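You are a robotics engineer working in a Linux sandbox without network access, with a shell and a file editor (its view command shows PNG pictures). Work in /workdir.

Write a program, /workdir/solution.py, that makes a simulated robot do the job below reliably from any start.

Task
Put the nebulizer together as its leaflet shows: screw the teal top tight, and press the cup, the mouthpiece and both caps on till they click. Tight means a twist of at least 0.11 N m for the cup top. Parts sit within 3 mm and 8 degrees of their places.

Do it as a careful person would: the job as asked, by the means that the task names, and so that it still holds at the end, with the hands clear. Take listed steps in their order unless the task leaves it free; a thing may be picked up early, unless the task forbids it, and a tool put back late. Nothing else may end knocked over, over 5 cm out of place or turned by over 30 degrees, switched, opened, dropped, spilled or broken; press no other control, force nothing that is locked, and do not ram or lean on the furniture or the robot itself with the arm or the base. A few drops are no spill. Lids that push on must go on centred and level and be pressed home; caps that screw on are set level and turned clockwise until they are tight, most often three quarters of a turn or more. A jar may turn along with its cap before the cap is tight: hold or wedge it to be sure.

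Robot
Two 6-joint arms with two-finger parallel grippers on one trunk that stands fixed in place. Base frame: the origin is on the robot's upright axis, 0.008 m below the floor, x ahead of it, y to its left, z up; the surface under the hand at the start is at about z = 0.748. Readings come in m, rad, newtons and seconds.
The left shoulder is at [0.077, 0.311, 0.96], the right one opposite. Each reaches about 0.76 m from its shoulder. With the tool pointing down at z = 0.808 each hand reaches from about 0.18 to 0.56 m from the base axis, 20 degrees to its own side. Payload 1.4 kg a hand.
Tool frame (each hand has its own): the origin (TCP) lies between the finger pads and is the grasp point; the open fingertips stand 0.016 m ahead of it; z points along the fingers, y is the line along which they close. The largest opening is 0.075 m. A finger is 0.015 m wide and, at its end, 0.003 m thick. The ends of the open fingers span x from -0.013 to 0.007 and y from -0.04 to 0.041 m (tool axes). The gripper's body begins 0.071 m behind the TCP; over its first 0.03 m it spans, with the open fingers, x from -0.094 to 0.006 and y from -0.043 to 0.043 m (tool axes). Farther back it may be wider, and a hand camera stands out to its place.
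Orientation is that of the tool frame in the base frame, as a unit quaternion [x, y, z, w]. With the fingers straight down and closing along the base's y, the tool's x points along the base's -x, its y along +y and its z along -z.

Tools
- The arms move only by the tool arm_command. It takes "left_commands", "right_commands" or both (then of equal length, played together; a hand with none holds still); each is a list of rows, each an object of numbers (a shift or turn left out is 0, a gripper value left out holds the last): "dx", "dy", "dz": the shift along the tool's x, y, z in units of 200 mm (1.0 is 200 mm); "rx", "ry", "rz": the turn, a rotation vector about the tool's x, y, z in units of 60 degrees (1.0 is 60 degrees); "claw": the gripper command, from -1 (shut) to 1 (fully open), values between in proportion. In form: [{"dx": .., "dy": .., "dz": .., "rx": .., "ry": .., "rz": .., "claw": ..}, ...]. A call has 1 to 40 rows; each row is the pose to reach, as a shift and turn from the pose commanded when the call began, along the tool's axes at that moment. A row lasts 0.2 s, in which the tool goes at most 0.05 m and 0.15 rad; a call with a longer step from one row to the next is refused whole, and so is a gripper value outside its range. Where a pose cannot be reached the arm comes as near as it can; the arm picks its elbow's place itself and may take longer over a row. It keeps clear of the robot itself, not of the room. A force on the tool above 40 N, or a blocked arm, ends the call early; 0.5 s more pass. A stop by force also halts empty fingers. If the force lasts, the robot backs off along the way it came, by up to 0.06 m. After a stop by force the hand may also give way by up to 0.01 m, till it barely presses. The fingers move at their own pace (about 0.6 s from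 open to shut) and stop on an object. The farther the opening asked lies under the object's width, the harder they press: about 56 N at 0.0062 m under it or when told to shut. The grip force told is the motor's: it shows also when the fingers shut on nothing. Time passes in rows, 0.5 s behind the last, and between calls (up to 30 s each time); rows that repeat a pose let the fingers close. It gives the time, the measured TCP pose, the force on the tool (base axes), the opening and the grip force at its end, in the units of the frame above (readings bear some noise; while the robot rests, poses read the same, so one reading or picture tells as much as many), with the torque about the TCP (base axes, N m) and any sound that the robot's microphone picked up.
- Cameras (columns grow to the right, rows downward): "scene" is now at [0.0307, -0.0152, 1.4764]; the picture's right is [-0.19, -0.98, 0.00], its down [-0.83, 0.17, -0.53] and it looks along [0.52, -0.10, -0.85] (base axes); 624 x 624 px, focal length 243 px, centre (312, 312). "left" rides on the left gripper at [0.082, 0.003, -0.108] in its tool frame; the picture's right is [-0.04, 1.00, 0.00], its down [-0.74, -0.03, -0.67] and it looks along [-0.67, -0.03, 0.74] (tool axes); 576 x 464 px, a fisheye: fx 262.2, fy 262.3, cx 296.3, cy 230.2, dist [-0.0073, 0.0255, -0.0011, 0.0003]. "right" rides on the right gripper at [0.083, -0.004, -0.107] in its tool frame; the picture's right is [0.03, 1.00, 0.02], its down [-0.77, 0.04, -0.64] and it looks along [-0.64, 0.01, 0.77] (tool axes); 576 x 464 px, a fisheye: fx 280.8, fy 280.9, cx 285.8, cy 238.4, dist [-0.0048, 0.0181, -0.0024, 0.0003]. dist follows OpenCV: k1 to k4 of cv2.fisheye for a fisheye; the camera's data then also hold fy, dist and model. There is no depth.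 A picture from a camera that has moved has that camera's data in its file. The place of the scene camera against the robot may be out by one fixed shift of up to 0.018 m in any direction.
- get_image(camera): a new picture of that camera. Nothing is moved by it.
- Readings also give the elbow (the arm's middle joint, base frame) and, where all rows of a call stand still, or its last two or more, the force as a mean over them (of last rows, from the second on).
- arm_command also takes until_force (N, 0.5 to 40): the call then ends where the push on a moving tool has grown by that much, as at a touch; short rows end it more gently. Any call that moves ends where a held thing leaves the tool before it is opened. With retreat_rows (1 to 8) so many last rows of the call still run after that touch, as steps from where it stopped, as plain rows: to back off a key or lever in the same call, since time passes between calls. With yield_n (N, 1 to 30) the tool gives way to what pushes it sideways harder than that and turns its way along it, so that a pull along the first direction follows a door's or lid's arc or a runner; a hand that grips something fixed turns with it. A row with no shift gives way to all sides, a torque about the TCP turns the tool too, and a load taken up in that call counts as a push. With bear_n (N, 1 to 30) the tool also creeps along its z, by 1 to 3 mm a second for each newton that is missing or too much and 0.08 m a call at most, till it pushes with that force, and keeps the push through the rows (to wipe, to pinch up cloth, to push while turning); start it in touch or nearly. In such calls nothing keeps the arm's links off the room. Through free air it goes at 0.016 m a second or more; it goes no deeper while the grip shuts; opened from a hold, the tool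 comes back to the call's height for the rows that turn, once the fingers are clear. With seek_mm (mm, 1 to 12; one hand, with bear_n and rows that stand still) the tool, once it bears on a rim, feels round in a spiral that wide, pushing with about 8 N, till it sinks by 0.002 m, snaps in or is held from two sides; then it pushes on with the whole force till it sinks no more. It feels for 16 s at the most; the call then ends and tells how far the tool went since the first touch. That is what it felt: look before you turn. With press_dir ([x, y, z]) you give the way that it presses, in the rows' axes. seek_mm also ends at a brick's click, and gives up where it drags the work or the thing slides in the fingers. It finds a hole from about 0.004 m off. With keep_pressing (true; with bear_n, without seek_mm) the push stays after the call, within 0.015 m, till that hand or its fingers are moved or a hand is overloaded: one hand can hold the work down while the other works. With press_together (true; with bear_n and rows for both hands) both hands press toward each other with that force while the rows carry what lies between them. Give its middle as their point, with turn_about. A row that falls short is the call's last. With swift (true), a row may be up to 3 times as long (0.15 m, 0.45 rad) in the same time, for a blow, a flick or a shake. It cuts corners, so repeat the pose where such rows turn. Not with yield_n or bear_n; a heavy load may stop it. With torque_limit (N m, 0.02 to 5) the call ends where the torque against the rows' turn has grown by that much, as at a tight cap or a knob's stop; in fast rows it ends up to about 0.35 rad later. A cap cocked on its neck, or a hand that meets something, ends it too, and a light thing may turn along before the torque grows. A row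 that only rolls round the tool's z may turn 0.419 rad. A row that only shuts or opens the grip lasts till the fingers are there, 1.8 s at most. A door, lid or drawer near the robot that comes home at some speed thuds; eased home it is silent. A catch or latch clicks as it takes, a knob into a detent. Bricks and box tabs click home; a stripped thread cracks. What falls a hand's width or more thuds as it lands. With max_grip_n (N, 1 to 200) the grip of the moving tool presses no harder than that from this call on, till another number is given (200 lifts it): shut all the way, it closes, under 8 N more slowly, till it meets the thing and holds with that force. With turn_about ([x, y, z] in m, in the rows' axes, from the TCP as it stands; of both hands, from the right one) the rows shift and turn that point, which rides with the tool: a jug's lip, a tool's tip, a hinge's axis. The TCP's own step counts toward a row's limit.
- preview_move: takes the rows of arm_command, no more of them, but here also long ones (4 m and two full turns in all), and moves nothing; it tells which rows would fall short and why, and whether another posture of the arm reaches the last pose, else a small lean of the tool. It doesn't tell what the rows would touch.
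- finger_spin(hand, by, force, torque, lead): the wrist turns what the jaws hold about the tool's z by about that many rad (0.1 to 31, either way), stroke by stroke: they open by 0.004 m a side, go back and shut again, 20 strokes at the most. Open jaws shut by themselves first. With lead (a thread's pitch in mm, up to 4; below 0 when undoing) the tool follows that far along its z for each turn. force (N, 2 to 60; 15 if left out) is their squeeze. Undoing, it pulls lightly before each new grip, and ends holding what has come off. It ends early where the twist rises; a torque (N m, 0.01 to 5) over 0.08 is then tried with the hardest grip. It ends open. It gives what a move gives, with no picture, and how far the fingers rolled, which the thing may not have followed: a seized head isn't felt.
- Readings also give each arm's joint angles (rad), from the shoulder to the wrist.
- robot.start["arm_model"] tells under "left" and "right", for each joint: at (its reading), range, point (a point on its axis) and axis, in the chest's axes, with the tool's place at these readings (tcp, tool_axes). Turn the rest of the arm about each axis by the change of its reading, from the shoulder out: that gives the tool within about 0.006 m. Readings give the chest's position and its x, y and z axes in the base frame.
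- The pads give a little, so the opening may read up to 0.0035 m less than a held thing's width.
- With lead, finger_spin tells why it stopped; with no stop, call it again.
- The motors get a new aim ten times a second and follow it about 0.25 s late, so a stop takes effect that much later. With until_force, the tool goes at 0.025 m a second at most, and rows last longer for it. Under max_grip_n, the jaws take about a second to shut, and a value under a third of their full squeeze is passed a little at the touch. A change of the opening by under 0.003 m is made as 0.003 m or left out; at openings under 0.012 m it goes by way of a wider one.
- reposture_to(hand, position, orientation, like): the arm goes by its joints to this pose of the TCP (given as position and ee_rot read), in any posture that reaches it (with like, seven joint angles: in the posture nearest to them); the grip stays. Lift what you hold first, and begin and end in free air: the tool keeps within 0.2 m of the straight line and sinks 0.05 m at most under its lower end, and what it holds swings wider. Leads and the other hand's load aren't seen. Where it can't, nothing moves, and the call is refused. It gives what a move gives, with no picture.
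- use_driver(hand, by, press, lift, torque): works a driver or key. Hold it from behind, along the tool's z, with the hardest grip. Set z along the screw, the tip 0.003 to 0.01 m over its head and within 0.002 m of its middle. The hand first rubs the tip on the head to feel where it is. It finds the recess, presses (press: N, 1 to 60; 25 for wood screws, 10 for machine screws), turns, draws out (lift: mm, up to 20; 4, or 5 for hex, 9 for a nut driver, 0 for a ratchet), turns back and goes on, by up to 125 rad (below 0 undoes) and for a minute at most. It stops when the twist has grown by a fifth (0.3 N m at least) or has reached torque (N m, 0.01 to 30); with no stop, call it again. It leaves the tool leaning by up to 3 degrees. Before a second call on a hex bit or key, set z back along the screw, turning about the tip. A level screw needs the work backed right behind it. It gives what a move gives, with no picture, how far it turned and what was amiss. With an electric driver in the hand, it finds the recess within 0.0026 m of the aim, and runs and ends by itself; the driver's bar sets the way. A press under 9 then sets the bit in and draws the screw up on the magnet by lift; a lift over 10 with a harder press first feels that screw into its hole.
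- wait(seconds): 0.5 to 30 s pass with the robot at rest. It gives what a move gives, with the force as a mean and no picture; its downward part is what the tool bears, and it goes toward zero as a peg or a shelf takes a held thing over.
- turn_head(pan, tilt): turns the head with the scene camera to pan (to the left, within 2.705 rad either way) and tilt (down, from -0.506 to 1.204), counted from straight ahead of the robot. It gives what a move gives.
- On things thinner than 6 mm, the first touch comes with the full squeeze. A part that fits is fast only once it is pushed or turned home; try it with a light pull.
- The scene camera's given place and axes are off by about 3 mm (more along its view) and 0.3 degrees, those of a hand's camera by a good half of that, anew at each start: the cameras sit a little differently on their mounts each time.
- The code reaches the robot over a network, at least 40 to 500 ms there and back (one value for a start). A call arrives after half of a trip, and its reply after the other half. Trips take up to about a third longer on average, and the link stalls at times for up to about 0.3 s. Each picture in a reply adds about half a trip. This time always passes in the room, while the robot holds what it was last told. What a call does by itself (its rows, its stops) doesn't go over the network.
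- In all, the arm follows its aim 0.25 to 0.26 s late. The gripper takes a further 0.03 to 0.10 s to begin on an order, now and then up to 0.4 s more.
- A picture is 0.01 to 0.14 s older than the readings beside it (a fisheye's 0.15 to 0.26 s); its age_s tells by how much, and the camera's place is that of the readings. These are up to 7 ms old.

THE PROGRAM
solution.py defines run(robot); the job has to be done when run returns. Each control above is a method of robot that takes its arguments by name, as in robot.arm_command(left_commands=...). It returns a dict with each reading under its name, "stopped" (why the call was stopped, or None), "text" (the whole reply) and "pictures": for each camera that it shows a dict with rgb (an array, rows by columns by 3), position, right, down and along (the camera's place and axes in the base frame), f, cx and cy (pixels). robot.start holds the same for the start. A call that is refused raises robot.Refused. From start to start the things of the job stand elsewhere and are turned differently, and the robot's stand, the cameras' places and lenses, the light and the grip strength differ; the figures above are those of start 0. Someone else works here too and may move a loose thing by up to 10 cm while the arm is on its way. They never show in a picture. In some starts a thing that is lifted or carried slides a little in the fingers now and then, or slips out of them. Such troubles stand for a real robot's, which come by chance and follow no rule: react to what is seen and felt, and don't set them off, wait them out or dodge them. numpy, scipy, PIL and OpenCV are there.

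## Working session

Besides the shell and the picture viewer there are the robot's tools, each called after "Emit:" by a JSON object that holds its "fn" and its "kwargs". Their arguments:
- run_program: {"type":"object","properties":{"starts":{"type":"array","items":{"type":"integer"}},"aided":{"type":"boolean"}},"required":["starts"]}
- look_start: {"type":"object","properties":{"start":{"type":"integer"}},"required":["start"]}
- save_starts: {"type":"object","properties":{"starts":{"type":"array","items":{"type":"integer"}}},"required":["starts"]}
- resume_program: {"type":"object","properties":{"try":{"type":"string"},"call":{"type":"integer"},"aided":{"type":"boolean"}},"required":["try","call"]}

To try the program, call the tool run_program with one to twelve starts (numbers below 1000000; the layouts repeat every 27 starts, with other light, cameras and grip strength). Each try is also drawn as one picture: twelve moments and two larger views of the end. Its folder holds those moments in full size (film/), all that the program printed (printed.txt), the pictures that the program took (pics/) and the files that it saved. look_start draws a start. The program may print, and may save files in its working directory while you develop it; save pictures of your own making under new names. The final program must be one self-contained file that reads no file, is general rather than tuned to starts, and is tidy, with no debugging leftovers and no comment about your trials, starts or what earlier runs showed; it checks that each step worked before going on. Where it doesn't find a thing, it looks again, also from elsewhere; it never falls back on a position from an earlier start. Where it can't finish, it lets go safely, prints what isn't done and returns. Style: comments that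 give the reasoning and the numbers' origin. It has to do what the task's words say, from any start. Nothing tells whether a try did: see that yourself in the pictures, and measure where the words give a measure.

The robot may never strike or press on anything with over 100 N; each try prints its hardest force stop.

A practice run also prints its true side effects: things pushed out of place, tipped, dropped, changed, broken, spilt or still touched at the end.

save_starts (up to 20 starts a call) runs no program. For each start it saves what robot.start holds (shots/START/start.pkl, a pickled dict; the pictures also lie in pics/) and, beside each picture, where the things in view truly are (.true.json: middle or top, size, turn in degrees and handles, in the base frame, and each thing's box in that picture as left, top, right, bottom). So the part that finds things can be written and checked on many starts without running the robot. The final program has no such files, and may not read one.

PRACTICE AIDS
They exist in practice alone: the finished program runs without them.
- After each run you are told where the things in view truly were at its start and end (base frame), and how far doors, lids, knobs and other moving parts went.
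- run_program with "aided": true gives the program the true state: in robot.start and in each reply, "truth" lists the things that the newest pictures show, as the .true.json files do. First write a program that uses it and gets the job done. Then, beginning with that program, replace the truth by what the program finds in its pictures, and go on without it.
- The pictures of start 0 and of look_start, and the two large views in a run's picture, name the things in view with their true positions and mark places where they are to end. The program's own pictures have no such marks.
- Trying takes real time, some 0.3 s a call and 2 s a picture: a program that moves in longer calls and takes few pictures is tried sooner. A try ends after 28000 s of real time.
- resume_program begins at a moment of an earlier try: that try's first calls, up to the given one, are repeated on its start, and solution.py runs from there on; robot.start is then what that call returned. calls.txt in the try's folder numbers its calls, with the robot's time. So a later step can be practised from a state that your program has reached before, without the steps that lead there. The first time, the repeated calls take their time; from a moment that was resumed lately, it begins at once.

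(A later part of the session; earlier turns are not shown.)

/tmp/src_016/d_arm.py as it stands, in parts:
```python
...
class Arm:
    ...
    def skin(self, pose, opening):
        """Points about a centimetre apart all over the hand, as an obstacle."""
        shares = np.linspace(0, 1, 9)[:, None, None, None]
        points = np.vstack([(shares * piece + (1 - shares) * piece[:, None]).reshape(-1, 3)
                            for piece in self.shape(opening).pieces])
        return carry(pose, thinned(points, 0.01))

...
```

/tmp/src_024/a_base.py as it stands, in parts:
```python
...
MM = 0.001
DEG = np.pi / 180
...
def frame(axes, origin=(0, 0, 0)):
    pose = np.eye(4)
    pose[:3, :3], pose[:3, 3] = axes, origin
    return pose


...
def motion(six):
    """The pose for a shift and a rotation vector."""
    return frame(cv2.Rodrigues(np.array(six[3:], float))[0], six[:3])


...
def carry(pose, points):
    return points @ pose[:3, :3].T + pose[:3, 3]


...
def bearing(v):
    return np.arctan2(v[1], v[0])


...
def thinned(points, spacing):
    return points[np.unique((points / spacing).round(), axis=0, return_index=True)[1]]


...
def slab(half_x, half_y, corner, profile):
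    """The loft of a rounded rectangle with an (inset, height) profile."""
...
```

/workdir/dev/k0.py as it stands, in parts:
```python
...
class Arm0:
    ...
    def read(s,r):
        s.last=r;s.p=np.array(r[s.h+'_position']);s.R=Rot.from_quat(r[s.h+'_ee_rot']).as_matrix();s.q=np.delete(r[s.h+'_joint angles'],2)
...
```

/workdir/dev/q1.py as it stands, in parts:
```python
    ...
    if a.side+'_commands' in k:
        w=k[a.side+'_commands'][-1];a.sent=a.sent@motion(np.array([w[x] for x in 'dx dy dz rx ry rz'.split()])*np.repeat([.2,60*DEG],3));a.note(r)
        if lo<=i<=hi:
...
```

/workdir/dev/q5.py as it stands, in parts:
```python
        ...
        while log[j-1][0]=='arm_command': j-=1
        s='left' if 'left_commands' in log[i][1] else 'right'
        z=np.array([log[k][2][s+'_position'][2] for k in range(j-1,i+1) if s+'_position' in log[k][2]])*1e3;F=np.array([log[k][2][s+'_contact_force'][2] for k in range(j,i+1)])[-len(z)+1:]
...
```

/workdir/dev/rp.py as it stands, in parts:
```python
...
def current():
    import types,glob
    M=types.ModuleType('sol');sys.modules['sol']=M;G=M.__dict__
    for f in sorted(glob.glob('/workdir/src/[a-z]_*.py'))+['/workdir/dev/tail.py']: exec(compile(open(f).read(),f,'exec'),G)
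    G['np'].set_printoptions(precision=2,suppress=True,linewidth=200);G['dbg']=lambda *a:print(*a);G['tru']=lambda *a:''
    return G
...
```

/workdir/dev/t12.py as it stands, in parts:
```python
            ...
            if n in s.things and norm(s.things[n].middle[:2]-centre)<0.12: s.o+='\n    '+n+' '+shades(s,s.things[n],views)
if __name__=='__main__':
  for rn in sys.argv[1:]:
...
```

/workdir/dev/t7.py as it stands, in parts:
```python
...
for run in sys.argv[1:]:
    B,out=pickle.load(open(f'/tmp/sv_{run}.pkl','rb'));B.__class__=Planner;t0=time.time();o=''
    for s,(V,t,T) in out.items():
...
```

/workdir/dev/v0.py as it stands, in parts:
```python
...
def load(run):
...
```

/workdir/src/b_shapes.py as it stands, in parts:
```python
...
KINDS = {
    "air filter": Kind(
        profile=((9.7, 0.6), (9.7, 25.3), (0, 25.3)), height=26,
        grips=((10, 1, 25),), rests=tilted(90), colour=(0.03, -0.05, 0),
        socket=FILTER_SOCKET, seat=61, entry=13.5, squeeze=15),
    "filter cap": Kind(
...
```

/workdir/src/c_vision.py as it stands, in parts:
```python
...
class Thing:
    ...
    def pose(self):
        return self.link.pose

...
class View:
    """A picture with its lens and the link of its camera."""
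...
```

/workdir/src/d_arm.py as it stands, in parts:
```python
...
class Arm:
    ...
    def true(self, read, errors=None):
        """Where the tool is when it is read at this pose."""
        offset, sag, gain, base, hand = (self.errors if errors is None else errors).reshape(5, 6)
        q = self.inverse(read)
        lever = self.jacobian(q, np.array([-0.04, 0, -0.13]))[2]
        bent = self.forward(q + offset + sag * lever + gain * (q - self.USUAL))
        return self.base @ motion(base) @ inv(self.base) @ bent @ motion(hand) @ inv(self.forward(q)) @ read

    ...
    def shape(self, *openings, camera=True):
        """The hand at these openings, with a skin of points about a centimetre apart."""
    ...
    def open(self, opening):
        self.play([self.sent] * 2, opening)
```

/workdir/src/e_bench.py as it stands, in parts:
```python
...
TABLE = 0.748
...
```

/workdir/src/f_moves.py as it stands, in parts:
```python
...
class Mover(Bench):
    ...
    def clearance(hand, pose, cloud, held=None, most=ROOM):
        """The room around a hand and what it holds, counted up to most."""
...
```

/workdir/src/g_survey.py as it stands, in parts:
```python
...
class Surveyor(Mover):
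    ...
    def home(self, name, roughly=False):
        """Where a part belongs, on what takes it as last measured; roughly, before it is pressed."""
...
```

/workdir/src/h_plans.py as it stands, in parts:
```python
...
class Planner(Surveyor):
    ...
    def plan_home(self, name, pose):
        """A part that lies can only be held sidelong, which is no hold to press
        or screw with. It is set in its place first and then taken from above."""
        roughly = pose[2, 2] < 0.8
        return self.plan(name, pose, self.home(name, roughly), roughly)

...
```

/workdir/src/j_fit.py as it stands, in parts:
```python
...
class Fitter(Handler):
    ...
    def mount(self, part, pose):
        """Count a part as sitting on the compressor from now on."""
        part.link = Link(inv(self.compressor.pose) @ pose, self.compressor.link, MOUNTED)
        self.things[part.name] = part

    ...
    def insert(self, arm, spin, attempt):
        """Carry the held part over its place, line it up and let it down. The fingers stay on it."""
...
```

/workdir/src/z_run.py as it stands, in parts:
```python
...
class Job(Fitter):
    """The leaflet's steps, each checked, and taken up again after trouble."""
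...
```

```bash
cd /workdir; cat dev/rp.py dev/tail.py dev/ed.py; cat /tmp/r.py; ls runs/029_start236 runs/028_start236 2>/dev/null| head -30; head -c 600 /tmp/lay.txt
```

```text
# offline replay of a run with its own source: rp.py RUN [source]; leaves the frames of the last exception in FR
import sys,pickle,traceback,os,io,contextlib
class End(BaseException): pass
class Replay:
    class Refused(Exception): pass
    def __init__(s,run,upto=None): s.log=pickle.load(open(f'/workdir/runs/{run}/log.pkl','rb'));s.start=s.log[0][2];s.i=0;s.upto=upto or len(s.log)-1
    def __getattr__(s,n):
        def f(**k):
            s.i+=1
            if s.i>s.upto: raise End()
            m,kk,r=s.log[s.i]
            if m!=n: print('DIVERGED',s.i,m,n,file=sys.stderr);raise End()
            if 'refused' in r: raise s.Refused(r['refused'])
            return r
        return f
def replay(run,src=None,upto=None):
    import types
    M=types.ModuleType('sol');sys.modules['sol']=M;G=M.__dict__
    src=src or f'/workdir/runs/{run}/solution.py'
    exec(compile(open(src).read(),src,'exec'),G)
    G['np'].set_printoptions(precision=2,suppress=True,linewidth=200)
    G['LOG']=G['_Log'](Replay(run,upto));G['_draw']=G['draw'];G['draw']=lambda *a,**k:None;FR={}
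    try:
        with contextlib.redirect_stdout(io.StringIO()): G['_run'](G['LOG'])
    except BaseException as e:
        print('ended at',G['LOG'].r.i,repr(e));tb=e.__traceback__
        while tb: FR[tb.tb_frame.f_code.co_name]=dict(tb.tb_frame.f_locals);tb=tb.tb_next
    return G,FR
def current():
    import types,glob
    M=types.ModuleType('sol');sys.modules['sol']=M;G=M.__dict__
    for f in sorted(glob.glob('/workdir/src/[a-z]_*.py'))+['/workdir/dev/tail.py']: exec(compile(open(f).read(),f,'exec'),G)
    G['np'].set_printoptions(precision=2,suppress=True,linewidth=200);G['dbg']=lambda *a:print(*a);G['tru']=lambda *a:''
    return G
def state(run,upto):
    """(G of the current source, FR) at a call of a run; cached"""
    f=f'/tmp/st_{run}_{upto}.pkl'
    if not os.path.exists(f):
        G,FR=replay(run,upto=upto)
        class P(pickle.Pickler):
            def persistent_id(s,o):
                import types
                return 'x' if isinstance(o,(G['_Log'],Replay,types.GeneratorType,types.MethodType,BaseException)) or (isinstance(o,types.FunctionType) and '<' in o.__qualname__) else None
        FR.pop('replay');FR.pop('f',None);FR['truth']=G['LOG'].truth;P(open(f,'wb')).dump(FR)
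    G=current()
    class U(pickle.Unpickler):
        def persistent_load(s,p): return None
    return G,U(open(f,'rb')).load()


# ---- development only
import pickle as _pk, time as _tm, traceback as _tb
class _Log:
    def __init__(s,r): s.r=r;s.start=r.start;s.Refused=r.Refused;s.log=[('start',{},r.start)];s.truth={t['name']:t for t in r.start.get('truth',[])}
    def __getattr__(s,n):
        def f(**k):
            try: r=getattr(s.r,n)(**k)
            except s.r.Refused as e: s.log.append((n,k,{'refused':str(e)}));print('REFUSED',n,e);raise
            s.log.append((n,k,r));s.truth.update({t['name']:t for t in r.get('truth',[])})
            ex=[l for l in r['text'].split('\n') if l and not l.startswith(('left_','right_','chest','head','t:','stops so far')) and 'joints allow' not in l]
            if n!='get_image' and (ex or r['stopped']): print(f'   !{len(s.log)-1}',r['stopped'],ex)
            return r
        return f
_run=run
def run(robot):
    global LOG
    np.set_printoptions(precision=2,suppress=True,linewidth=200);LOG=_Log(robot);t=_tm.process_time()
    try: _run(LOG)
    except Exception: print(_tb.format_exc())
    finally:
        _pk.dump(LOG.log,open('log.pkl','wb'));print('END calls',len(LOG.log),'pics',sum(l[0]=='get_image' for l in LOG.log),'cpu',round(_tm.process_time()-t));print(' '*2500)
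def dbg(*a): print(f'[{len(LOG.log)-1}]',*[round(x,2) if isinstance(x,float) else x for x in a])
def tru(name,B):
    t=LOG.truth.get(name);c=LOG.truth.get('nebulizer compressor')
    if not t: return ''
    p=carry(inv(shift(*c['centre'][:2],c['foot_top_z'][0])@rz(c['yaw']*DEG)),np.array(t['centre']))*1e3/B.scale
    return 'T %.1f %.1f %.1f t%.0f y%.0f'%(*(p[:2]-KINDS[name].socket),p[2]-KINDS[name].height/2,t['tilt'],wrap((t['yaw']-c['yaw'])*DEG)/DEG)
def own(t,B):
    k=KINDS[t.name];P=inv(B.compressor.pose)@t.pose;p=carry(P,np.array([0,-21*bool(k.spout),k.height/2])*B.scale*MM)*1e3/B.scale
    return 'E %.1f %.1f %.1f t%.0f y%.0f'%(*(p[:2]-k.socket),p[2]-k.height/2,angle_between(P[:3,2],UP)/DEG,bearing(P[:2,0])/DEG)
def draw(views,things,others,on,n=380):
    for v in views:
        c=v.project(on.middle[None])[0];half=(on.solid.radius+.022)/norm(on.middle-v.link.pose[:3,3])*v.focal[0];k=-n/2/half
        M=np.array([[k,0,n/2-k*c[0]],[0,k,n/2-k*c[1]]]);im=cv2.warpAffine(v.rgb,M,(n,n),flags=cv2.INTER_CUBIC)
        for l in outlines([v],things,others):
            for x,y in l.pixels@M[:,:2].T+M[:,2]:
                if 0<x<n-1 and 0<y<n-1: im[int(y):int(y)+2,int(x):int(x)+2]=(255,0,0) if l.thing is on else (255,255,0)
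        draw.k=getattr(draw,'k',0)+1;cv2.putText(im,f'{draw.k} [{len(LOG.log)-1}]',(3,14),0,.5,(0,255,0),1);cv2.imwrite('d%03d.jpg'%draw.k,im[...,::-1])
def ed(f,*pairs):
    f='/workdir/src/'+f if not f.startswith('/') else f
    s=open(f).read()
    for a,b in zip(pairs[::2],pairs[1::2]):
        assert s.count(a)==1,(s.count(a),a)
        s=s.replace(a,b)
    open(f,'w').write(s)
def cut(f,a,b,new):
    """replace from marker a up to (not including) marker b (None: end of file)"""
    f='/workdir/src/'+f if not f.startswith('/') else f
    s=open(f).read();assert s.count(a)==1,(s.count(a),a);i=s.index(a);j=len(s) if b is None else s.index(b,i+1)
    open(f,'w').write(s[:i]+new+s[j:])
import sys;sys.path.insert(0,'/workdir/dev')
from rp import *
G,FR=state(sys.argv[1],int(sys.argv[2]));G['dbg']=lambda *a:None;globals().update({k:v for k,v in G.items() if not k.startswith('__')})
B=FR['step']['self'];B.grasps_tried=[];sol=B.things['left tray'].solid;old=sol.skin.copy()
def rim(h):
    r=slab(85,74.6,12,[(0,h),(2,h)])[1:-1];return np.linspace(r,np.roll(r,1,1),8).reshape(-1,3)*B.scale*MM
out=''
for name in KINDS:
    p=B.things[name]
    if name in('air filter','filter cap','valve cap') or p.pose[2,2]<.8:
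        o=[]
        for h in (None,7.5,10):
            sol.skin=old if h is None else np.vstack([old,thinned(rim(h),1.5*MM)])
            H=B.plan_home(name,p.pose);cl=np.vstack([carry(B.things[t].pose,rim(7.5)) for t in TRAYS])
            g=H and 1e3*B.clearance(H.arm.shape(H.width,H.width+H.spread),p.pose@H.grasp,cl)
            o.append('%s%.1f/%.1f'%(H.arm.side[0],H.cost,g) if H else 'none')
            if h is None and H and g>7 and name!='valve cap': o=[];break
        if o: out+=' | '+name[:5]+' d%.0f'%(1e3*p.solid.gap(carry(inv(p.pose),cl),.03))+' '+' '.join(o)
    B.mount(p,B.home(name))
print(int(sys.argv[1].split('start')[1])%27,out)
runs/029_start236:
calls.txt
film
film.png
pics
printed.txt
solution.py
022_start108 39
022_start109 39
023_start137 39
023_start85 39
023_start140 39
023_start142 39
023_start144 39
023_start146 39
022_start120 39
020_start67 39
023_start149 39
021_start69 39
020_start70 39
023_start152 39
020_start72 39
020_start73 39
023_start155 39
022_start75 39
022_start76 39
023_start158 39
023_start105 39
021_start79 39
023_start161 39
```

```bash
cd /workdir; head -c 2500 runs/029_start236/calls.txt; echo; ls runs/029_start236/pics | head -60 | tr '\n' ' '; cat runs/029_start236/pics/00[5]*.json | head -c 1500; echo; cat src/d_arm.py
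```

```text
1 1.1 s reposture_to
2 1.2 s get_image
3 3.0 s reposture_to
4 3.1 s get_image
5 4.3 s turn_head
6 4.4 s get_image
7 11.7 s arm_command
8 11.8 s get_image
9 15.7 s arm_command
10 15.8 s get_image
11 19.4 s arm_command
12 19.5 s get_image
13 23.9 s arm_command
14 24.0 s get_image
15 27.6 s arm_command
16 27.7 s get_image
17 31.5 s arm_command
18 31.6 s get_image
19 33.8 s arm_command
20 33.9 s get_image
21 36.2 s arm_command
22 36.3 s get_image
23 69.7 s arm_command
24 75.0 s arm_command
25 75.2 s get_image
26 77.9 s arm_command
27 78.0 s get_image
28 81.5 s arm_command
29 81.5 s get_image
30 86.3 s arm_command
31 86.4 s get_image
32 89.7 s arm_command
33 89.8 s get_image
34 92.7 s arm_command
35 92.8 s get_image
36 95.0 s arm_command
37 95.1 s get_image
38 98.5 s arm_command
39 98.7 s get_image
40 132.1 s arm_command
41 134.8 s arm_command
42 137.8 s arm_command
43 138.0 s get_image
44 139.2 s arm_command
45 140.1 s arm_command
46 140.9 s arm_command
47 141.7 s arm_command
48 141.8 s get_image
49 144.8 s arm_command
50 145.6 s arm_command
51 146.4 s arm_command
52 147.2 s arm_command
53 148.1 s arm_command
54 149.2 s arm_command
55 150.2 s arm_command
56 152.5 s arm_command
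57 156.5 s arm_command
58 156.6 s get_image
59 156.9 s get_image
60 157.2 s get_image
61 158.7 s arm_command
62 159.7 s arm_command
63 160.5 s arm_command
64 160.6 s get_image
65 160.8 s get_image
66 161.9 s arm_command
67 162.9 s arm_command
68 163.0 s get_image
69 163.1 s get_image
70 164.2 s arm_command
71 165.0 s arm_command
72 165.8 s arm_command
73 166.6 s arm_command
74 167.4 s arm_command
75 168.2 s arm_command
76 169.1 s arm_command
77 169.9 s arm_command
78 170.7 s arm_command
79 171.5 s arm_command
80 172.3 s arm_command
81 173.2 s arm_command
82 174.0 s arm_command
83 174.8 s arm_command
84 174.9 s get_image
85 175.0 s get_image
86 176.5 s arm_command
87 177.3 s arm_command
88 178.1 s arm_command
89 179.1 s arm_command
90 179.9 s arm_command
91 180.9 s arm_command
92 181.1 s get_image
93 181.2 s get_image
94 187.6 s arm_command
95 189.3 s arm_command
96 191.1 s arm_command
97 191.2 s get_image
98 192.4 s arm_command
99 193.2 s arm_command
100 194.2 s arm_command
101 195.1 s arm_command
102 196.1 s arm_command
103 196.9 s arm_command
104 197.2 s get_image
105 199.2 s arm_command
106 200.1 s arm_command
107 200.8 s arm_command
108 201.7 s arm_command
109 202.5 s arm_command
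110 203.5 s arm_command
111 204.5 s arm_command
112 207.6 s arm_command
113 211.7 s arm_command
114 211.8
000_left.json 000_left.png 000_right.json 000_right.png 000_scene.json 000_scene.png 002_left.json 002_left.png 004_right.json 004_right.png 006_scene.json 006_scene.png 009_left.json 009_left.png 011_left.json 011_left.png 014_left.json 014_left.png 016_left.json 016_left.png 019_left.json 019_left.png 021_left.json 021_left.png 024_left.json 024_left.png 026_left.json 026_left.png 031_right.json 031_right.png 033_right.json 033_right.png 036_right.json 036_right.png 038_right.json 038_right.png 041_right.json 041_right.png 043_right.json 043_right.png 046_right.json 046_right.png 048_right.json 048_right.png 053_left.json 053_left.png 059_left.json 059_left.png 071_right.json 071_right.png 072_left.json 072_left.png 073_right.json 073_right.png 077_left.json 077_left.png 078_right.json 078_right.png 081_left.json 081_left.png 


# ------------------------------------------------------------------ the arms

class Arm:
    """One arm's geometry, its readings, and its rows of commands."""

    # From the robot's arm model, reduced to a planar arm with a two-axis wrist.
    UPPER, FORE, KINK, WRIST = 0.264, np.hypot(0.06, 0.245), np.arctan2(0.06, 0.245), 0.074
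    TOOL = shift(0.044, 0, 0.1664)
    LOWEST = np.array([-2.58, -1.53, 0.53, -1.53, 0.04, -2.05])
    HIGHEST = np.array([3.01, 2.05, 3.05, 1.53, 3.10, 2.05])
    USUAL = np.array([0.3, 0.7, 1.3, 0.7, 1.57, 0])
    # Joint stiffness in N m/rad, from pressing on the table.
    STIFFNESS = np.array([80, 80, 80, 12, 12, 12])
    NIMBLE = np.array([0.2, 0.5, 0.5, 1, 1, 0.3])
    # Why the tool is not where it is read, as standard deviations: each joint's
    # offset, sag and gain, then the poses of the arm's base and of the hand.
    ERRORS = np.r_[0.015, 0.02, 0.02, 0.04, 0.03, 0.04, [0.03] * 3, [0.1] * 3, [0.006] * 6,
                   [0.003] * 3, [0.005] * 3, [0.002] * 3, [0.004] * 3]

    def __init__(self, robot, side):
        self.robot, self.side = robot, side
        self.mirror = 1 if side == "right" else -1
        self.base = shift(0.06, -0.3 * self.mirror, 0.96)
        self.correct_by(np.zeros(len(self.ERRORS)))
        self.clicked = False
        self.note(robot.start)
        self.sent = self.read
        self.lens = View(robot.start["pictures"][side])
        self.mount = inv(self.read) @ self.lens.told
        self.held = None        # a Thing whose link is its pose in the tool's axes
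        self.hold = None        # how the fingers are shut on a part, if they are
        self.in_step = False    # whether sent is what the robot takes as commanded
        self.trim = np.eye(4)   # what the last picture added to the calibration hereabouts
        self.grey = np.log([200.0] * 3)
        self.calibrated = False
        self.shapes = {}

    def note(self, reply):
        axes = Rotation.from_quat(reply[self.side + "_ee_rot"]).as_matrix()
        self.read = frame(axes, reply[self.side + "_position"])
        self.opening = reply[self.side + "_gripper_width"]
        self.angles = reply[self.side + "_joint angles"]
        self.force = np.array(reply[self.side + "_contact_force"])
        self.clicked |= "snap" in reply["text"]
        self.torque = reply[self.side + "_torque"]  #DEV

    def chain(self, q):
        """The poses of the elbow, of the wrist's two bends and of the tool."""
        elbow = self.base @ rz(self.mirror * q[0]) @ shift(0.02) @ ry(q[1]) @ shift(z=self.UPPER)
        wrist = elbow @ ry(q[2] - self.KINK) @ shift(z=self.FORE)
        hand = wrist @ ry(q[3] + self.KINK) @ shift(z=self.WRIST)
        return elbow, wrist, hand, hand @ rx(self.mirror * (q[4] - np.pi / 2)) @ rz(self.mirror * q[5]) @ self.TOOL

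    def forward(self, q):
        return self.chain(q)[3]

    def inverse(self, pose):
        """The joint angles for a pose; a stretched elbow where it is too far."""
        wrist = carry(pose, -self.TOOL[:3, 3]) - self.base[:3, 3]
        swing = bearing(wrist)
        rest = rz(-swing) @ pose
        lean = np.arctan2(rest[0, 2], rest[2, 2]) % (2 * np.pi)
        rest = ry(-lean) @ rest
        out = np.hypot(wrist[0], wrist[1]) - 0.02 - self.WRIST * np.sin(lean)
        up = wrist[2] - self.WRIST * np.cos(lean)
        cosine = (out ** 2 + up ** 2 - self.UPPER ** 2 - self.FORE ** 2) / (2 * self.UPPER * self.FORE)
        elbow = np.arccos(min(1, max(-1, cosine)))
        shoulder = np.arctan2(out, up) - np.arctan2(self.FORE * np.sin(elbow), self.UPPER + self.FORE * np.cos(elbow))
        return np.array([self.mirror * swing, shoulder, elbow + self.KINK, lean - shoulder - elbow - self.KINK,
                         np.pi / 2 + self.mirror * np.arctan2(-rest[1, 2], rest[2, 2]),
                         self.mirror * np.arctan2(-rest[0, 1], rest[0, 0])])

    def jacobian(self, q, point):
        """How a point of the tool moves with each joint."""
        here = carry(self.forward(q), point)
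        return np.array([carry(self.forward(q + 1e-5 * step), point) - here for step in np.eye(6)]).T / 1e-5

    def true(self, read, errors=None):
        """Where the tool is when it is read at this pose."""
        offset, sag, gain, base, hand = (self.errors if errors is None else errors).reshape(5, 6)
        q = self.inverse(read)
        lever = self.jacobian(q, np.array([-0.04, 0, -0.13]))[2]
        bent = self.forward(q + offset + sag * lever + gain * (q - self.USUAL))
        return self.base @ motion(base) @ inv(self.base) @ bent @ motion(hand) @ inv(self.forward(q)) @ read

    def reading_for(self, pose):
        read = pose
        for _ in range(3):
            read = pose @ inv(self.trim @ self.true(read)) @ read
        return read

    @property
    def pose(self):
        return self.trim @ self.true(self.read)

    def correct_by(self, errors):
        self.errors = errors
        self.stance = self.base @ motion(errors[18:24]) @ inv(self.base)

    def joints(self, pose):
        """Roughly what the joints read at a true pose."""
        return self.inverse(inv(self.stance) @ pose) - self.errors[:6]

    def pose_of(self, joints):
        return self.stance @ self.forward(joints + self.errors[:6])

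    def ease(self, pose):
        """How far the joints stay from their ends at a true pose; below 0 it is out of reach."""
        q = self.joints(pose)
        return min((q - self.LOWEST).min(), (self.HIGHEST - q).min())

    def within_reach(self, pose):
        """The pose with its fingers raised outward just enough to be reached, or None."""
        outward = rz(bearing((pose - self.base)[:2, 3]))
        leaned = (about(pose[:3, 3], outward @ ry(-lean * DEG) @ inv(outward)) @ pose for lean in range(0, 60, 2))
        return next((pose for pose in leaned if self.ease(pose) > 0.05), None)

    def shape(self, *openings, camera=True):
        """The hand at these openings, with a skin of points about a centimetre apart."""
        key = frozenset(round(opening, 3) for opening in openings), camera
        if key not in self.shapes:
            pieces = finger_pieces(key[0]) + body_pieces() + camera * camera_pieces(self.mount)
            shares = np.linspace(0, 1, 9)[:, None, None, None]
            self.shapes[key] = Hulls(pieces)
            self.shapes[key].skin = thinned(np.vstack([(shares * piece + (1 - shares) * piece[:, None]).reshape(-1, 3)
                                                       for piece in pieces]), 0.01)
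        return self.shapes[key]

    def sweep(self, poses, opening):
        """Points on the hand, and points along the forearm and the wrist, at these poses."""
        bends = np.array([self.chain(self.joints(pose)) for pose in poses])[..., :3, 3]
        limb = np.vstack([*np.linspace(bends[:, 0], bends[:, 1], 6), bends[:, 2]])
        return np.vstack([carry(pose, self.shape(opening).skin) for pose in poses]), carry(self.stance, limb)

    def play(self, commands, opening=None, pace=1.0, **options):
        """Send commands in the readings' terms, in rows of at most 40 mm and
        0.12 rad times the pace."""
        steps = []
        for start, end in zip([self.sent] + commands, commands):
            move = twist(inv(start) @ end)
            count = 1 + int(max(norm(move[:3]) / 0.04, norm(move[3:]) / 0.12) / pace)
            steps += [blend(start, end, (k + 1) / count) for k in range(count)]
        claw = {} if opening is None else {"claw": float(np.clip(2 * opening / WIDEST - 1, -1, 1))}
        for first in range(0, len(steps), 40):
            rows = [dict(zip(("dx", "dy", "dz", "rx", "ry", "rz"),
                             map(float, twist(inv(self.sent) @ step) / np.repeat([0.2, 60 * DEG], 3))), **claw)
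                    for step in steps[first:first + 40]]
            reply = self.robot.arm_command(**{self.side + "_commands": rows}, **options)
            self.sent = steps[first:first + 40][-1]
            self.note(reply)
            if reply["stopped"] or "as far as the arm can" in reply["text"]:
                self.sent, self.in_step = self.read, False
                raise Stopped(f"the {self.side} hand was stopped: {reply['stopped'] or 'out of reach'}")
            if self.held and self.opening < 0.4 * self.hold.width:
                raise Trouble(f"the {self.held.name} has slipped out of the fingers")

    def reposture(self, read):
        """An absolute move, which also brings the commanded pose into step."""
        quaternion = Rotation.from_matrix(read[:3, :3]).as_quat()
        self.note(self.robot.reposture_to(hand=self.side, position=read[:3, 3].tolist(),
                                          orientation=quaternion.tolist(), like=list(self.angles)))
        self.sent, self.in_step = read, True

    @property
    def point(self):
        """What has to arrive, in the tool's axes: the foot of a held part, or else the TCP."""
        return self.held.pose[:3, 3] if self.held else np.zeros(3)

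    def miss(self, goal):
        return carry(goal, self.point) - carry(self.pose, self.point)

    def wound(self, angles):
        """The last command with its joints turned further by these angles."""
        q = self.inverse(self.sent)
        return self.forward(q + angles) @ inv(self.forward(q)) @ self.sent

    def sidestep(self, across):
        """The command for a small level shift. The wrist does most of it: the
        big joints stick, and have play that their readings do not show."""
        slope = self.jacobian(self.inverse(self.read), self.point) * self.NIMBLE
        return self.wound(self.NIMBLE * (np.linalg.pinv(slope) @ np.r_[across, 0]))

    def settle(self, goal, across, upright):
        """Friction leaves the tool off its command, so correct until it is there."""
        for again in range(8):
            # A sticking joint may jump to and fro across the goal, so grow less fussy.
            miss, slack = self.miss(goal), max(1, again / 3)
            if norm(miss[:2]) > 4 * MM or norm(twist(inv(goal) @ self.pose)[3:]) > 2 * DEG:
                command = shift(z=-0.3 * miss[2]) @ self.reading_for(goal) @ inv(self.read) @ self.sent
            elif norm(miss[:2]) > across * slack or abs(miss[2]) > upright:
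                command = shift(z=0.7 * miss[2] * (abs(miss[2]) > upright)) @ self.sidestep(0.8 * miss[:2])
            else:
                return
            # Free of contact the tool trails by 10 mm at the most.
            if norm((self.sent - self.read)[:3, 3]) > 0.025:
                raise Trouble(f"the {self.side} hand is held up by something")
            self.play([command], pace=0.2)

    def pushing(self, newtons, point):
        """The command that adds a straight downward push at a point of the tool.
        A merely lower command would also push outward, as the wrist is soft."""
        return self.wound(-newtons * self.jacobian(self.inverse(self.read), point)[2] / self.STIFFNESS)

    def grip(self, newtons):
        self.play([self.sent] * 5, 0.0, max_grip_n=float(newtons))

    def open(self, opening):
        self.play([self.sent] * 2, opening)cat: 'runs/029_start236/pics/00[5]*.json': No such file or directory
```

```bash
cd /workdir; cat src/a_base.py; cat runs/029_start236/printed.txt | head -30
```

```text
"""Assemble the nebulizer.

The arms are soft and read their own pose some millimetres and degrees wrong,
so everything is measured by fitting the outlines of known solids to edges in
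the pictures. The compressor serves as the target that calibrates both arms.
One hand carries a part, the other watches from the side while it is lined up.

Lengths are in metres unless a table says mm; poses are 4 x 4 matrices.
"""
import itertools
from collections import Counter
from contextlib import suppress
from dataclasses import dataclass, replace

import cv2
import numpy as np
from numpy.linalg import inv, norm
from scipy.spatial import ConvexHull
from scipy.spatial.distance import cdist
from scipy.spatial.transform import Rotation

MM = 0.001
DEG = np.pi / 180
UP = np.array([0.0, 0.0, 1.0])


class Trouble(Exception):
    """A step did not work out; the text says why."""


class Missing(Trouble):
    """A part is not where it was thought to be."""


class Stopped(Trouble):
    """The robot cut a move short."""


# ------------------------------------------------------------------ geometry

def unit(v):
    return v / (norm(v, axis=-1, keepdims=True) + 1e-15)


def frame(axes, origin=(0, 0, 0)):
    pose = np.eye(4)
    pose[:3, :3], pose[:3, 3] = axes, origin
    return pose


def shift(x=0.0, y=0.0, z=0.0):
    return np.array([[1, 0, 0, x], [0, 1, 0, y], [0, 0, 1, z], [0, 0, 0, 1.0]])


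def rx(angle):
    c, s = np.cos(angle), np.sin(angle)
    return np.array([[1, 0, 0, 0], [0, c, -s, 0], [0, s, c, 0], [0, 0, 0, 1]])


def ry(angle):
    c, s = np.cos(angle), np.sin(angle)
    return np.array([[c, 0, s, 0], [0, 1, 0, 0], [-s, 0, c, 0], [0, 0, 0, 1]])


def rz(angle):
    c, s = np.cos(angle), np.sin(angle)
    return np.array([[c, -s, 0, 0], [s, c, 0, 0], [0, 0, 1, 0], [0, 0, 0, 1]])


def motion(six):
    """The pose for a shift and a rotation vector."""
    return frame(cv2.Rodrigues(np.array(six[3:], float))[0], six[:3])


def twist(pose):
    """The shift and rotation vector of a pose."""
    return np.r_[pose[:3, 3], Rotation.from_matrix(pose[:3, :3]).as_rotvec()]


def carry(pose, points):
    return points @ pose[:3, :3].T + pose[:3, 3]


def blend(start, end, share):
    """The pose that share of the straight way from start to end."""
    return start @ motion(share * twist(inv(start) @ end))


def about(point, turn):
    """A turn, made about a point instead of the origin."""
    return shift(*point) @ turn @ shift(*-point)


def attitude(heading, pitch):
    """Tool pointing down, then raised by pitch toward the heading."""
    return rz(heading) @ ry(np.pi - pitch)


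def bearing(v):
    return np.arctan2(v[1], v[0])


def wrap(angle):
    return (angle + np.pi) % (2 * np.pi) - np.pi


def angle_between(a, b):
    return np.arccos(np.clip(unit(a) @ unit(b), -1, 1))


def thinned(points, spacing):
    return points[np.unique((points / spacing).round(), axis=0, return_index=True)[1]]


class Link:
    """A pose on a parent link. A fit may move it; give holds the standard
    deviations (mm, then degrees) of that move along and about its own axes."""

    def __init__(self, local, parent=None, give=(0,) * 6):
        self.prior, self.parent = local, parent
        self.give = np.array(give) * np.repeat([MM, DEG], 3)
        self.moved = np.zeros(6)

    @property
    def local(self):
        return self.prior @ motion(self.moved * self.give) if self.moved.any() else self.prior

    @property
    def pose(self):
        return self.local if self.parent is None else self.parent.pose @ self.local

    def settle(self):
        self.prior, self.moved = self.local, np.zeros(6)

    def hangs_on(self, link):
        return self is link or (self.parent is not None and self.parent.hangs_on(link))


# -------------------------------------------------------------------- solids

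class Hulls:
    """A body made of convex pieces, for sight lines and clearances."""

    def __init__(self, clouds):
        planes = [np.unique(ConvexHull(c).equations.round(6), axis=0) for c in clouds]
        most = max(map(len, planes))
        self.planes = np.array([np.resize(p, (most, 4)) for p in planes], np.float32).transpose(1, 0, 2)
        self.corners = np.vstack(clouds)
        self.low, self.high = self.corners.min(0), self.corners.max(0)
        self.middle = (self.low + self.high) / 2
        self.radius = norm(self.corners - self.middle, axis=1).max()

    def sides(self, points):
        """How far the points lie outside of each plane: plane x piece x point."""
        return self.planes[..., :3] @ points.T.astype(np.float32) + self.planes[..., 3:]

    def gap(self, points, most):
        """The clearance to the nearest of the points, counted up to most."""
        near = points[((points > self.low - most) & (points < self.high + most)).all(1)]
        return min(most, float(self.sides(near).max(0).min())) if len(near) else most

    def hides(self, points, eye, swell):
        """Which sight lines from the eye to the points cross the swollen body."""
        at_point, at_eye = self.sides(points) - swell, self.sides(eye[None]) - swell
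        fall = at_point - at_eye
        crossing = at_point / np.where(fall == 0, -1e-9, fall)
        enter = np.where(fall > 0, crossing, 0).max(0)
        leave = np.where(fall > 0, 1, crossing).min(0)
        return (np.maximum(enter, 0) < np.minimum(leave, 1)).any(0)


class Solid(Hulls):
    """A body of lofts: rings of points that run from its foot over its top."""

    SPACING = 3 * MM

    def __init__(self, *lofts, creases_above=-1.0):
        edges, clouds, skin = [], [], []
        for rings in lofts:
            ahead = np.roll(rings, -1, 1)
            normal = unit(np.cross(ahead[1:] - rings[:-1], rings[1:] - ahead[:-1]))
            rise = np.diff(rings, axis=0)
            for i in range(1, len(rise)):
                edges.append(np.stack([(rings[i] + ahead[i]) / 2, ahead[i] - rings[i],
                                       normal[i - 1], normal[i]], 1))
            for i, step in enumerate(rise):
                count = int(norm(step, axis=1).max() / self.SPACING + 0.99)
                rows = [rings[i] + step * (k + 0.5) / count for k in range(count)]
                skin += rows + [rings[i + 1]]
                height = -step.mean(0) @ normal[0].mean(0)
                if height > 0.1 * MM:
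                    clouds.append(np.vstack(rings[i:i + 2]))
                    edges += [np.stack([row, step / count, np.roll(normal[i], 1, 0), normal[i]], 1)
                              for row in rows]
        super().__init__(clouds)
        edges = np.vstack(edges)
        bend = (edges[:, 2] * edges[:, 3]).sum(1)
        self.points, self.along, self.face_a, self.face_b = edges[bend < 0.9999].transpose(1, 0, 2)
        self.sharp = (bend[bend < 0.9999] < np.cos(50 * DEG)) & (self.points[:, 2] > creases_above)
        self.skin = thinned(np.vstack(skin), self.SPACING)

    def outline(self, eye):
        """The edge samples seen from the eye, and which of them are rims
        against a background and not just creases."""
        to_eye = eye - self.points
        front_a, front_b = (to_eye * self.face_a).sum(1) > 0, (to_eye * self.face_b).sum(1) > 0
        rim = front_a != front_b
        seen = np.flatnonzero(rim | (self.sharp & front_a))
        seen = seen[~self.hides(self.points[seen], eye, -0.05 * MM)]
        return seen, rim[seen]


def turned(profile, x=0.0, y=0.0):
    """The loft of a (radius, height) profile about an upright axis."""
    angles = np.arange(32) * np.pi / 16
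    return np.array([np.c_[x + r * np.cos(angles), y + r * np.sin(angles), np.full(32, z)]
                     for r, z in [(0, profile[0][1])] + list(profile)])


def slab(half_x, half_y, corner, profile):
    """The loft of a rounded rectangle with an (inset, height) profile."""
    centres, outward = [], []
    signs = np.array([(1, 1), (-1, 1), (-1, -1), (1, -1), (1, 1)])
    for k in range(4):
        angles = (k + np.r_[np.linspace(0, 1, 6), np.ones(14)]) * np.pi / 2
        outward.append(np.c_[np.cos(angles), np.sin(angles)])
        centres.append(np.r_[[signs[k]] * 5, np.linspace(signs[k], signs[k + 1], 16)[:-1]])
    centres, outward = np.vstack(centres) * [half_x - corner, half_y - corner], np.vstack(outward)
    rings = [np.c_[centres + outward * (corner - inset), np.full(len(centres), z)] for inset, z in profile]
    return np.array([rings[0] * UP] + rings + [rings[-1] * UP])


def spout(sections):
    """The loft along -y of ellipses (distance, height, half width, half thickness).
    Each is the polygon of the same 32 tangents, so that all faces are flat."""
    angles, half = np.arange(32) * np.pi / 16, np.pi / 32
    rings = []
    for y, z, a, b in [sections[0][:2] + (0, 0)] + list(sections) + [sections[-1][:2] + (0, 0)]:
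        before, after = (np.hypot(a * np.sin(angles + k), b * np.cos(angles + k)) for k in (-half, half))
        corners = ((after + before) / np.cos(half) + 1j * (after - before) / np.sin(half)) / 2 * np.exp(1j * angles)
        rings.append(np.c_[-corners.imag, np.full(32, -y), z + corners.real])
    return np.array(rings)


def box(xs, ys, zs):
    return np.array(list(itertools.product(xs, ys, zs)), float)
valve cap: the valve cap is not to be made out in the fingers
valve cap: the compressor is no longer where it was
valve cap: the valve cap has not gone into its place
The nebulizer is assembled.
```

```bash
cd /workdir; cat runs/029_start236/pics/009_left.json; cat > dev/sv.py <<'E'
# replay the survey of a clean run from its saved pictures: sv.py RUN  -> /tmp/sv_RUN.pkl
import sys,glob,json,pickle,os
sys.path.insert(0,'/workdir/dev')
from rp import current
def survey(run,start):
    G=current();globals().update({k:v for k,v in G.items() if not k.startswith('__') and k!='run'})
    class L: truth={}
    G['LOG']=L;G['draw']=lambda *a,**k:None
    files=[f for f in sorted(glob.glob(f'/workdir/runs/{run}/pics/*.json')) if not os.path.basename(f).startswith('000')]
    def pic(f):
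        p=json.load(open(f));p['rgb']=cv2.imread(f[:-4]+'png')[...,::-1].copy();return p
    class R:
        class Refused(Exception): pass
        def __init__(s): s.start=start;s.i=0
        def reply(s,side,pose,claw=None):
            a=s.B.arms[side=='right'];f=files[s.i]
            if side in os.path.basename(f): pose=View(pic(f)).told@inv(s.mount[side])
            r=dict(start,stopped=None,text='');r[side+'_position']=pose[:3,3];r[side+'_ee_rot']=Rotation.from_matrix(pose[:3,:3]).as_quat();return r
        def arm_command(s,**k):
            side='left' if 'left_commands' in k else 'right';row=k[side+'_commands'][-1];a=s.B.arms[side=='right']
            return s.reply(side,a.sent@motion(np.array([row[x] for x in 'dx dy dz rx ry rz'.split()])*np.repeat([.2,60*DEG],3)))
        def reposture_to(s,hand,position,orientation,like): return s.reply(hand,frame(Rotation.from_quat(orientation).as_matrix(),position))
        def turn_head(s,**k): pass
        def get_image(s,camera):
            f=files[s.i];assert camera in os.path.basename(f),(camera,f);s.i+=1;return {'pictures':{camera:pic(f)}}
    r=R();B=r.B=Job(r);r.mount={a.side:a.mount for a in B.arms}
    B.survey();return G,B,r,files,pic
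if __name__=='__main__':
    run=sys.argv[1];start=pickle.load(open(f'/workdir/shots/{run.split("start")[1]}/start.pkl','rb'))
    G,B,r,files,pic=survey(run,start)
    for t in B.things.values(): print(t.name,(t.middle*1e3).round(1),round(bearing(t.pose[:2,0])/DEG,1),round(t.evidence,2))
    print('scale',B.scale);B.robot=None
    for a in B.arms: a.robot=None
    pickle.dump((B,r.mount),open(f'/tmp/sv_{run}.pkl','wb'))
E
ls shots | head -50 | tr '\n' ' '
```

```text
{"position": [0.2938, 0.1544, 1.0068], "right": [0.6215, 0.7828, -0.0306], "down": [0.2573, -0.1671, 0.9518], "along": [0.74, -0.5994, -0.3053], "f": 260.1, "cx": 286.2, "cy": 240.5, "fy": 260.2, "dist": [0.0332, 0.0331, -0.0056, -0.0], "model": "fisheye", "age_s": 0.197}0 1 10 11 12 13 14 15 16 17 18 19 2 20 21 22 23 24 25 26 27 28 29 3 30 31 32 33 34 35 36 37 38 39 4 40 41 42 43 44 45 46 5 6 7 8 9 
```

Emit:
{"fn": "save_starts", "kwargs": {"starts": [236]}}

```text
shots/236: start.pkl, pics/000_scene.true.json, pics/000_right.true.json, pics/000_left.true.json
```

```bash
cd /workdir; time python dev/sv.py 029_start236 2>&1 | tail -50; python - <<'E'
import json
for t in json.load(open('/workdir/shots/236/pics/000_scene.true.json')): print({k:t[k] for k in t if k in('name','centre','yaw','size','foot_top_z')})
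E
```

```text
find mist baffle 0.4949466553915477 [574.39 253.39 772.2 ] 1.0
find air filter 0.4935034164591496 [519.77 231.45 763.3 ] 1.0
find filter cap 0.4867380517250142 [529.12 299.98 765.97] 1.0
shade filter cap 0.7103872015067281 -0.07637609541416168 1
shade filter cap 0.8449873772786535 -0.03223094344139099 1
shade filter cap 0.8236277080885713 -0.02918611466884613 1
shade filter cap 0.8164092268530676 -0.09645368158817291 1
votes -1.0470366628616512 [ 0.03 -0.02  1.  ] {}
find saline vial 0.41728620078639983 [584.35 336.77 769.72] 1.0
find valve cap 0.5192967896319451 [ 480.9  -119.64  758.53] 1.0
shade valve cap 0.7424505252323144 -0.1019945740699768 1
shade valve cap 0.773740401641306 -0.059671103954315186 1
shade valve cap 0.725636606327887 -0.05319058895111084 1
shade valve cap 0.7143350689997853 -0.09630316495895386 1
votes -1.027449569780543 [0.01 0.01 1.  ] {}
find medicine cup 0.39285712736901185 [ 419.15 -126.33  778.22] 1.0
find cup top 0.408597067422712 [ 391.83 -298.17  768.5 ] 1.0
find mouthpiece 0.3052367333005829 [ 469.31 -199.34  775.45] 1.0
find air filter 0.21766815112733995 [ 505.12 -131.17  758.2 ] -0.1
compressor [507.4  16.3 788.9] -107.0 0.0
left tray [545.1 281.1 750.3] 76.0 0.0
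mist baffle [574.7 253.4 772. ] -0.5 0.49
air filter [519.8 231.4 763.2] -0.5 0.49
filter cap [529.2 300.  765.9] 0.8 0.49
saline vial [584.4 336.8 769.8] 0.9 0.42
small stands [578.4 276.  756.9] -104.0 0.0
right tray [ 439.9 -174.4  751.2] 76.1 0.0
valve cap [ 480.8 -119.7  758.7] -0.5 0.52
medicine cup [ 418.9 -126.4  778.7] -0.8 0.39
cup top [ 391.8 -298.   768.8] -1.1 0.41
mouthpiece [ 469.3 -199.4  775.4] 164.4 0.31
large stands [ 439.4 -172.1  759.4] -103.9 0.0
scale 0.9305239578872988
{}
{}
real	1m3.289s
user	1m19.100s
sys	0m1.020s
```

```bash
cd /workdir; cat > /tmp/t.py <<'E'
import sys;sys.path.insert(0,'/workdir/dev')
from rp import *
G=current();G['dbg']=lambda *a:None;globals().update({k:v for k,v in G.items() if not k.startswith('__')})
B,mount=pickle.load(open('/tmp/sv_029_start236.pkl','rb'))
for n in list(KINDS)[:-1]: B.mount(B.things[n],B.home(n))
p=B.things['valve cap'];T=B.things['right tray']
print('cap in tray',carry(inv(T.pose),p.middle)/MM/B.scale, T.pose[2,3],p.pose[2,3])
def rim(h):
    r=slab(85,74.6,12,[(0,h),(2,h)])[1:-1];return np.linspace(r,np.roll(r,1,1),8).reshape(-1,3)*B.scale*MM
arms=B.arms
old=T.solid.skin.copy()
for h in (None,7.5,10):
  T.solid.skin=old if h is None else np.vstack([old,thinned(rim(h),1.5*MM)])
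  for a in arms:
    B.arms=[a];H=B.plan_home('valve cap',p.pose)
    if H:
        cl=carry(T.pose,rim(7.5));tool=p.pose@H.grasp
        print(h,a.side,'cost %.2f pitch %.0f h %.1f spread %.0f'%(H.cost,H.pitch/DEG,H.pinch[2,3]/MM,H.spread/MM),'gap %.1f'%(1e3*B.clearance(a.shape(H.width,H.width+H.spread),tool,cl)),'lowest over table %.1f'%((carry(tool,a.shape(H.width).corners)[:,2].min()-TABLE)/MM),'close dir in tray',(inv(T.pose)@tool)[:3,1])
E
python /tmp/t.py; python - <<'E'
import json
t=json.load(open('/workdir/shots/236/pics/000_scene.true.json'))
for x in t['things'] if 'things' in t else t.values(): print(str(x)[:260])
E
```

```text
cap in tray [ 67.7  -28.37  11.78] 0.7476913066244819 0.751272264592241
None left cost 7.29 pitch 49 h 18.9 spread 16 gap 1.8 lowest over table 9.2 close dir in tray [ 0.97  0.23 -0.01]
None right cost 6.89 pitch 49 h 18.9 spread 16 gap 7.9 lowest over table 9.1 close dir in tray [ 0.03  1.   -0.01]
7.5 left cost 9.41 pitch 56 h 21.8 spread 16 gap 4.0 lowest over table 7.9 close dir in tray [ 1.   -0.03 -0.01]
7.5 right cost 6.89 pitch 49 h 18.9 spread 16 gap 7.9 lowest over table 9.1 close dir in tray [ 0.03  1.   -0.01]
10 left cost 13.78 pitch 49 h 21.8 spread 16 gap 3.9 lowest over table 12.0 close dir in tray [ 1.   -0.03 -0.01]
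10 right cost 6.89 pitch 49 h 18.9 spread 16 gap 7.9 lowest over table 9.1 close dir in tray [ 0.03  1.   -0.01]
{'name': 'nebulizer compressor', 'centre': [0.54, 0.02, 0.769], 'size': [0.177, 0.121, 0.075], 'yaw': -107.0, 'tilt': 0, 'foot_top_z': [0.731, 0.806], 'box': [293, 292, 338, 336]}
{'name': 'air filter', 'centre': [0.551, 0.237, 0.747], 'size': [0.018, 0.018, 0.024], 'yaw': 70.0, 'tilt': 0, 'foot_top_z': [0.735, 0.759], 'box': [261, 305, 267, 312]}
{'name': 'saline vial', 'centre': [0.615, 0.342, 0.758], 'size': [0.013, 0.013, 0.047], 'yaw': -150.0, 'tilt': 0, 'foot_top_z': [0.735, 0.781]}
{'name': 'mist baffle', 'centre': [0.606, 0.259, 0.756], 'size': [0.026, 0.026, 0.043], 'yaw': -132.0, 'tilt': 0, 'foot_top_z': [0.735, 0.778], 'box': [257, 291, 264, 300]}
{'name': 'filter cap', 'centre': [0.561, 0.305, 0.75], 'size': [0.032, 0.032, 0.03], 'yaw': -126.0, 'tilt': 0, 'foot_top_z': [0.735, 0.765], 'box': [242, 299, 252, 311]}
{'name': 'medicine cup', 'centre': [0.451, -0.122, 0.762], 'size': [0.037, 0.037, 0.052], 'yaw': -104.0, 'tilt': 0, 'foot_top_z': [0.736, 0.788]}
{'name': 'cup top', 'centre': [0.425, -0.294, 0.751], 'size': [0.045, 0.045, 0.039], 'yaw': 63.0, 'tilt': 0, 'foot_top_z': [0.731, 0.77], 'box': [404, 344, 418, 357]}
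{'name': 'mouthpiece', 'centre': [0.502, -0.195, 0.758], 'size': [0.026, 0.065, 0.047], 'yaw': 166.0, 'tilt': 2, 'foot_top_z': [0.733, 0.782]}
{'name': 'valve cap', 'centre': [0.514, -0.115, 0.742], 'size': [0.027, 0.027, 0.015], 'yaw': 64.0, 'tilt': 0, 'foot_top_z': [0.735, 0.75]}
{'name': 'nebulizer cup tray', 'centre': [0.472, -0.168, 0.741], 'size': [0.158, 0.14, 0.02], 'yaw': -104.0, 'tilt': 0, 'foot_top_z': [0.731, 0.751], 'box': [347, 324, 398, 360]}
```

```bash
cd /workdir; python - <<'E'
import re,glob,collections,numpy as np
D=collections.defaultdict(list)
for f in sorted(glob.glob('runs/0[23]*/printed.txt')):
    cur=None
    for l in open(f):
        m=re.match(r'\[\d+\] == (.*?) \(',l)
        if m: cur=m.group(1);first=True
        m=re.match(r'\[\d+\] grip ([\d.]+) ([\d.]+) ([\d.]+)',l)
        if m and cur and first: D[cur].append((float(m[1])-float(m[2]),float(m[3])));first=False
for k,v in D.items():
    v=np.array(v);print(k,len(v),np.percentile(v[:,0],[0,5,25,50,75,95,100]).round(1),np.percentile(v[:,1],[0,50,100]))
E
```

```text
air filter 77 [-6.8 -6.6 -6.1 -5.8 -5.5 -5.2 -4.8] [ 9.2 11.2 13.1]
filter cap 76 [-1.9 -1.7 -1.4 -1.2 -1.1 -1.  -0.8] [50.7 54.3 60.2]
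saline vial 77 [-1.1 -1.1 -1.  -0.8 -0.8 -0.6 -0.6] [ 8.6 14.3 19.6]
medicine cup 80 [-2.5 -2.2 -1.8 -1.4 -1.2 -0.9 -0.8] [50.4  53.95 60.  ]
mist baffle 71 [-1.4 -1.3 -1.2 -1.1 -1.  -0.9 -0.8] [20.9 23.3 30.6]
cup top 70 [-1.8 -1.7 -1.5 -1.4 -1.2 -1.1 -0.9] [50.8 54.  60.5]
mouthpiece 88 [-2.1 -1.9 -1.6 -1.3 -1.1 -0.9 -0.6] [50.8 54.1 60.5]
valve cap 68 [-1.8 -1.7 -1.6 -1.4 -1.2 -1.   0.9] [50.7  54.05 60.2 ]
```

```bash
cd /workdir; python - <<'E'
import re,glob,collections,numpy as np
n=0
for f in sorted(glob.glob('runs/0[123]*/printed.txt')):
    cur=None;L=open(f).read().split('\n')
    for i,l in enumerate(L):
        m=re.match(r'\[\d+\] == (.*)',l)
        if m: cur=m.group(1)
        m=re.match(r'\[\d+\] grip ([\d.]+) ([\d.]+) ([\d.]+)',l)
        if m:
            n+=1
            if float(m[1])-float(m[2])>-0.55: print(f[5:17],cur,l,'|',L[i+1][:100])
print(n)
E
```

```text
017_start27/ cup top ('right', 21, 12, 4.7) [350] grip 44.8 45.34 14.3 | [351] stroke 0.03 -69.61 False T [0.06, 0.01, 0.05] F [4.1 2.9 2.9] w 44.8
018_start57/ cup top ('right', 28, 12, 4.7) [436] grip 49.3 49.78 12.1 | [437] stroke 64.83 -113.93 False T [-0.2, 0.18, 0.0] F [-1.4 -0.3 -1.4] w 49.3
018_start57/ valve cap ('right', 35, 17, 5.2) [578] grip 30.8 30.08 55.6 | [580] ms [0.27 0.7 ] [ 1.7 -0.7  0.5] [ 1.1  0.2  3.  -0.3 -0.5  0. ] E 107.6 5.0 47.7 t1 y109 T 107
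018_start59/ valve cap ('right', 35, 14, 5.5) [618] grip 29.2 27.94 54.3 | [620] ms [0.2  0.75] [3.1 1.1 1.6] [ 1.4 -0.8  0.6 -0.7 -2.   0. ] E 90.5 9.2 29.1 t1 y89 T 91.3 9.0
018_start61/ valve cap ('right', 35, 14, 5.3) [511] grip 29.7 28.54 53.9 | [513] ms [0.16 0.73] [2.3 0.5 1.6] [ 1.5 -0.7  0.2 -1.2 -1.4  0. ] E 117.0 17.1 29.2 t1 y82 T 115.7 
018_start63/ cup top ('right', 42, 44, 5.2) [450] grip 47.0 47.51 14.8 |    !451 stopped in row 7 (left hand): the torque grew by the amount asked; the commanded pose is now
018_start63/ cup top ('right', 42, 44, 5.2) [457] grip 47.2 47.51 13.2 |    !458 stopped in row 2 (left hand): the torque grew by the amount asked; the commanded pose is now
020_start74/ valve cap ('right', 35, 17, 6.1) [543] grip 27.9 26.99 50.7 | [554] ms [0.5  0.46 0.26 0.75] [-1.1 -0.2  1.1] [0.6 1.7 0.1] [-0.3  0.1 -0.9 -0.2 -2.2  0. ] E 0.7 
1585
```

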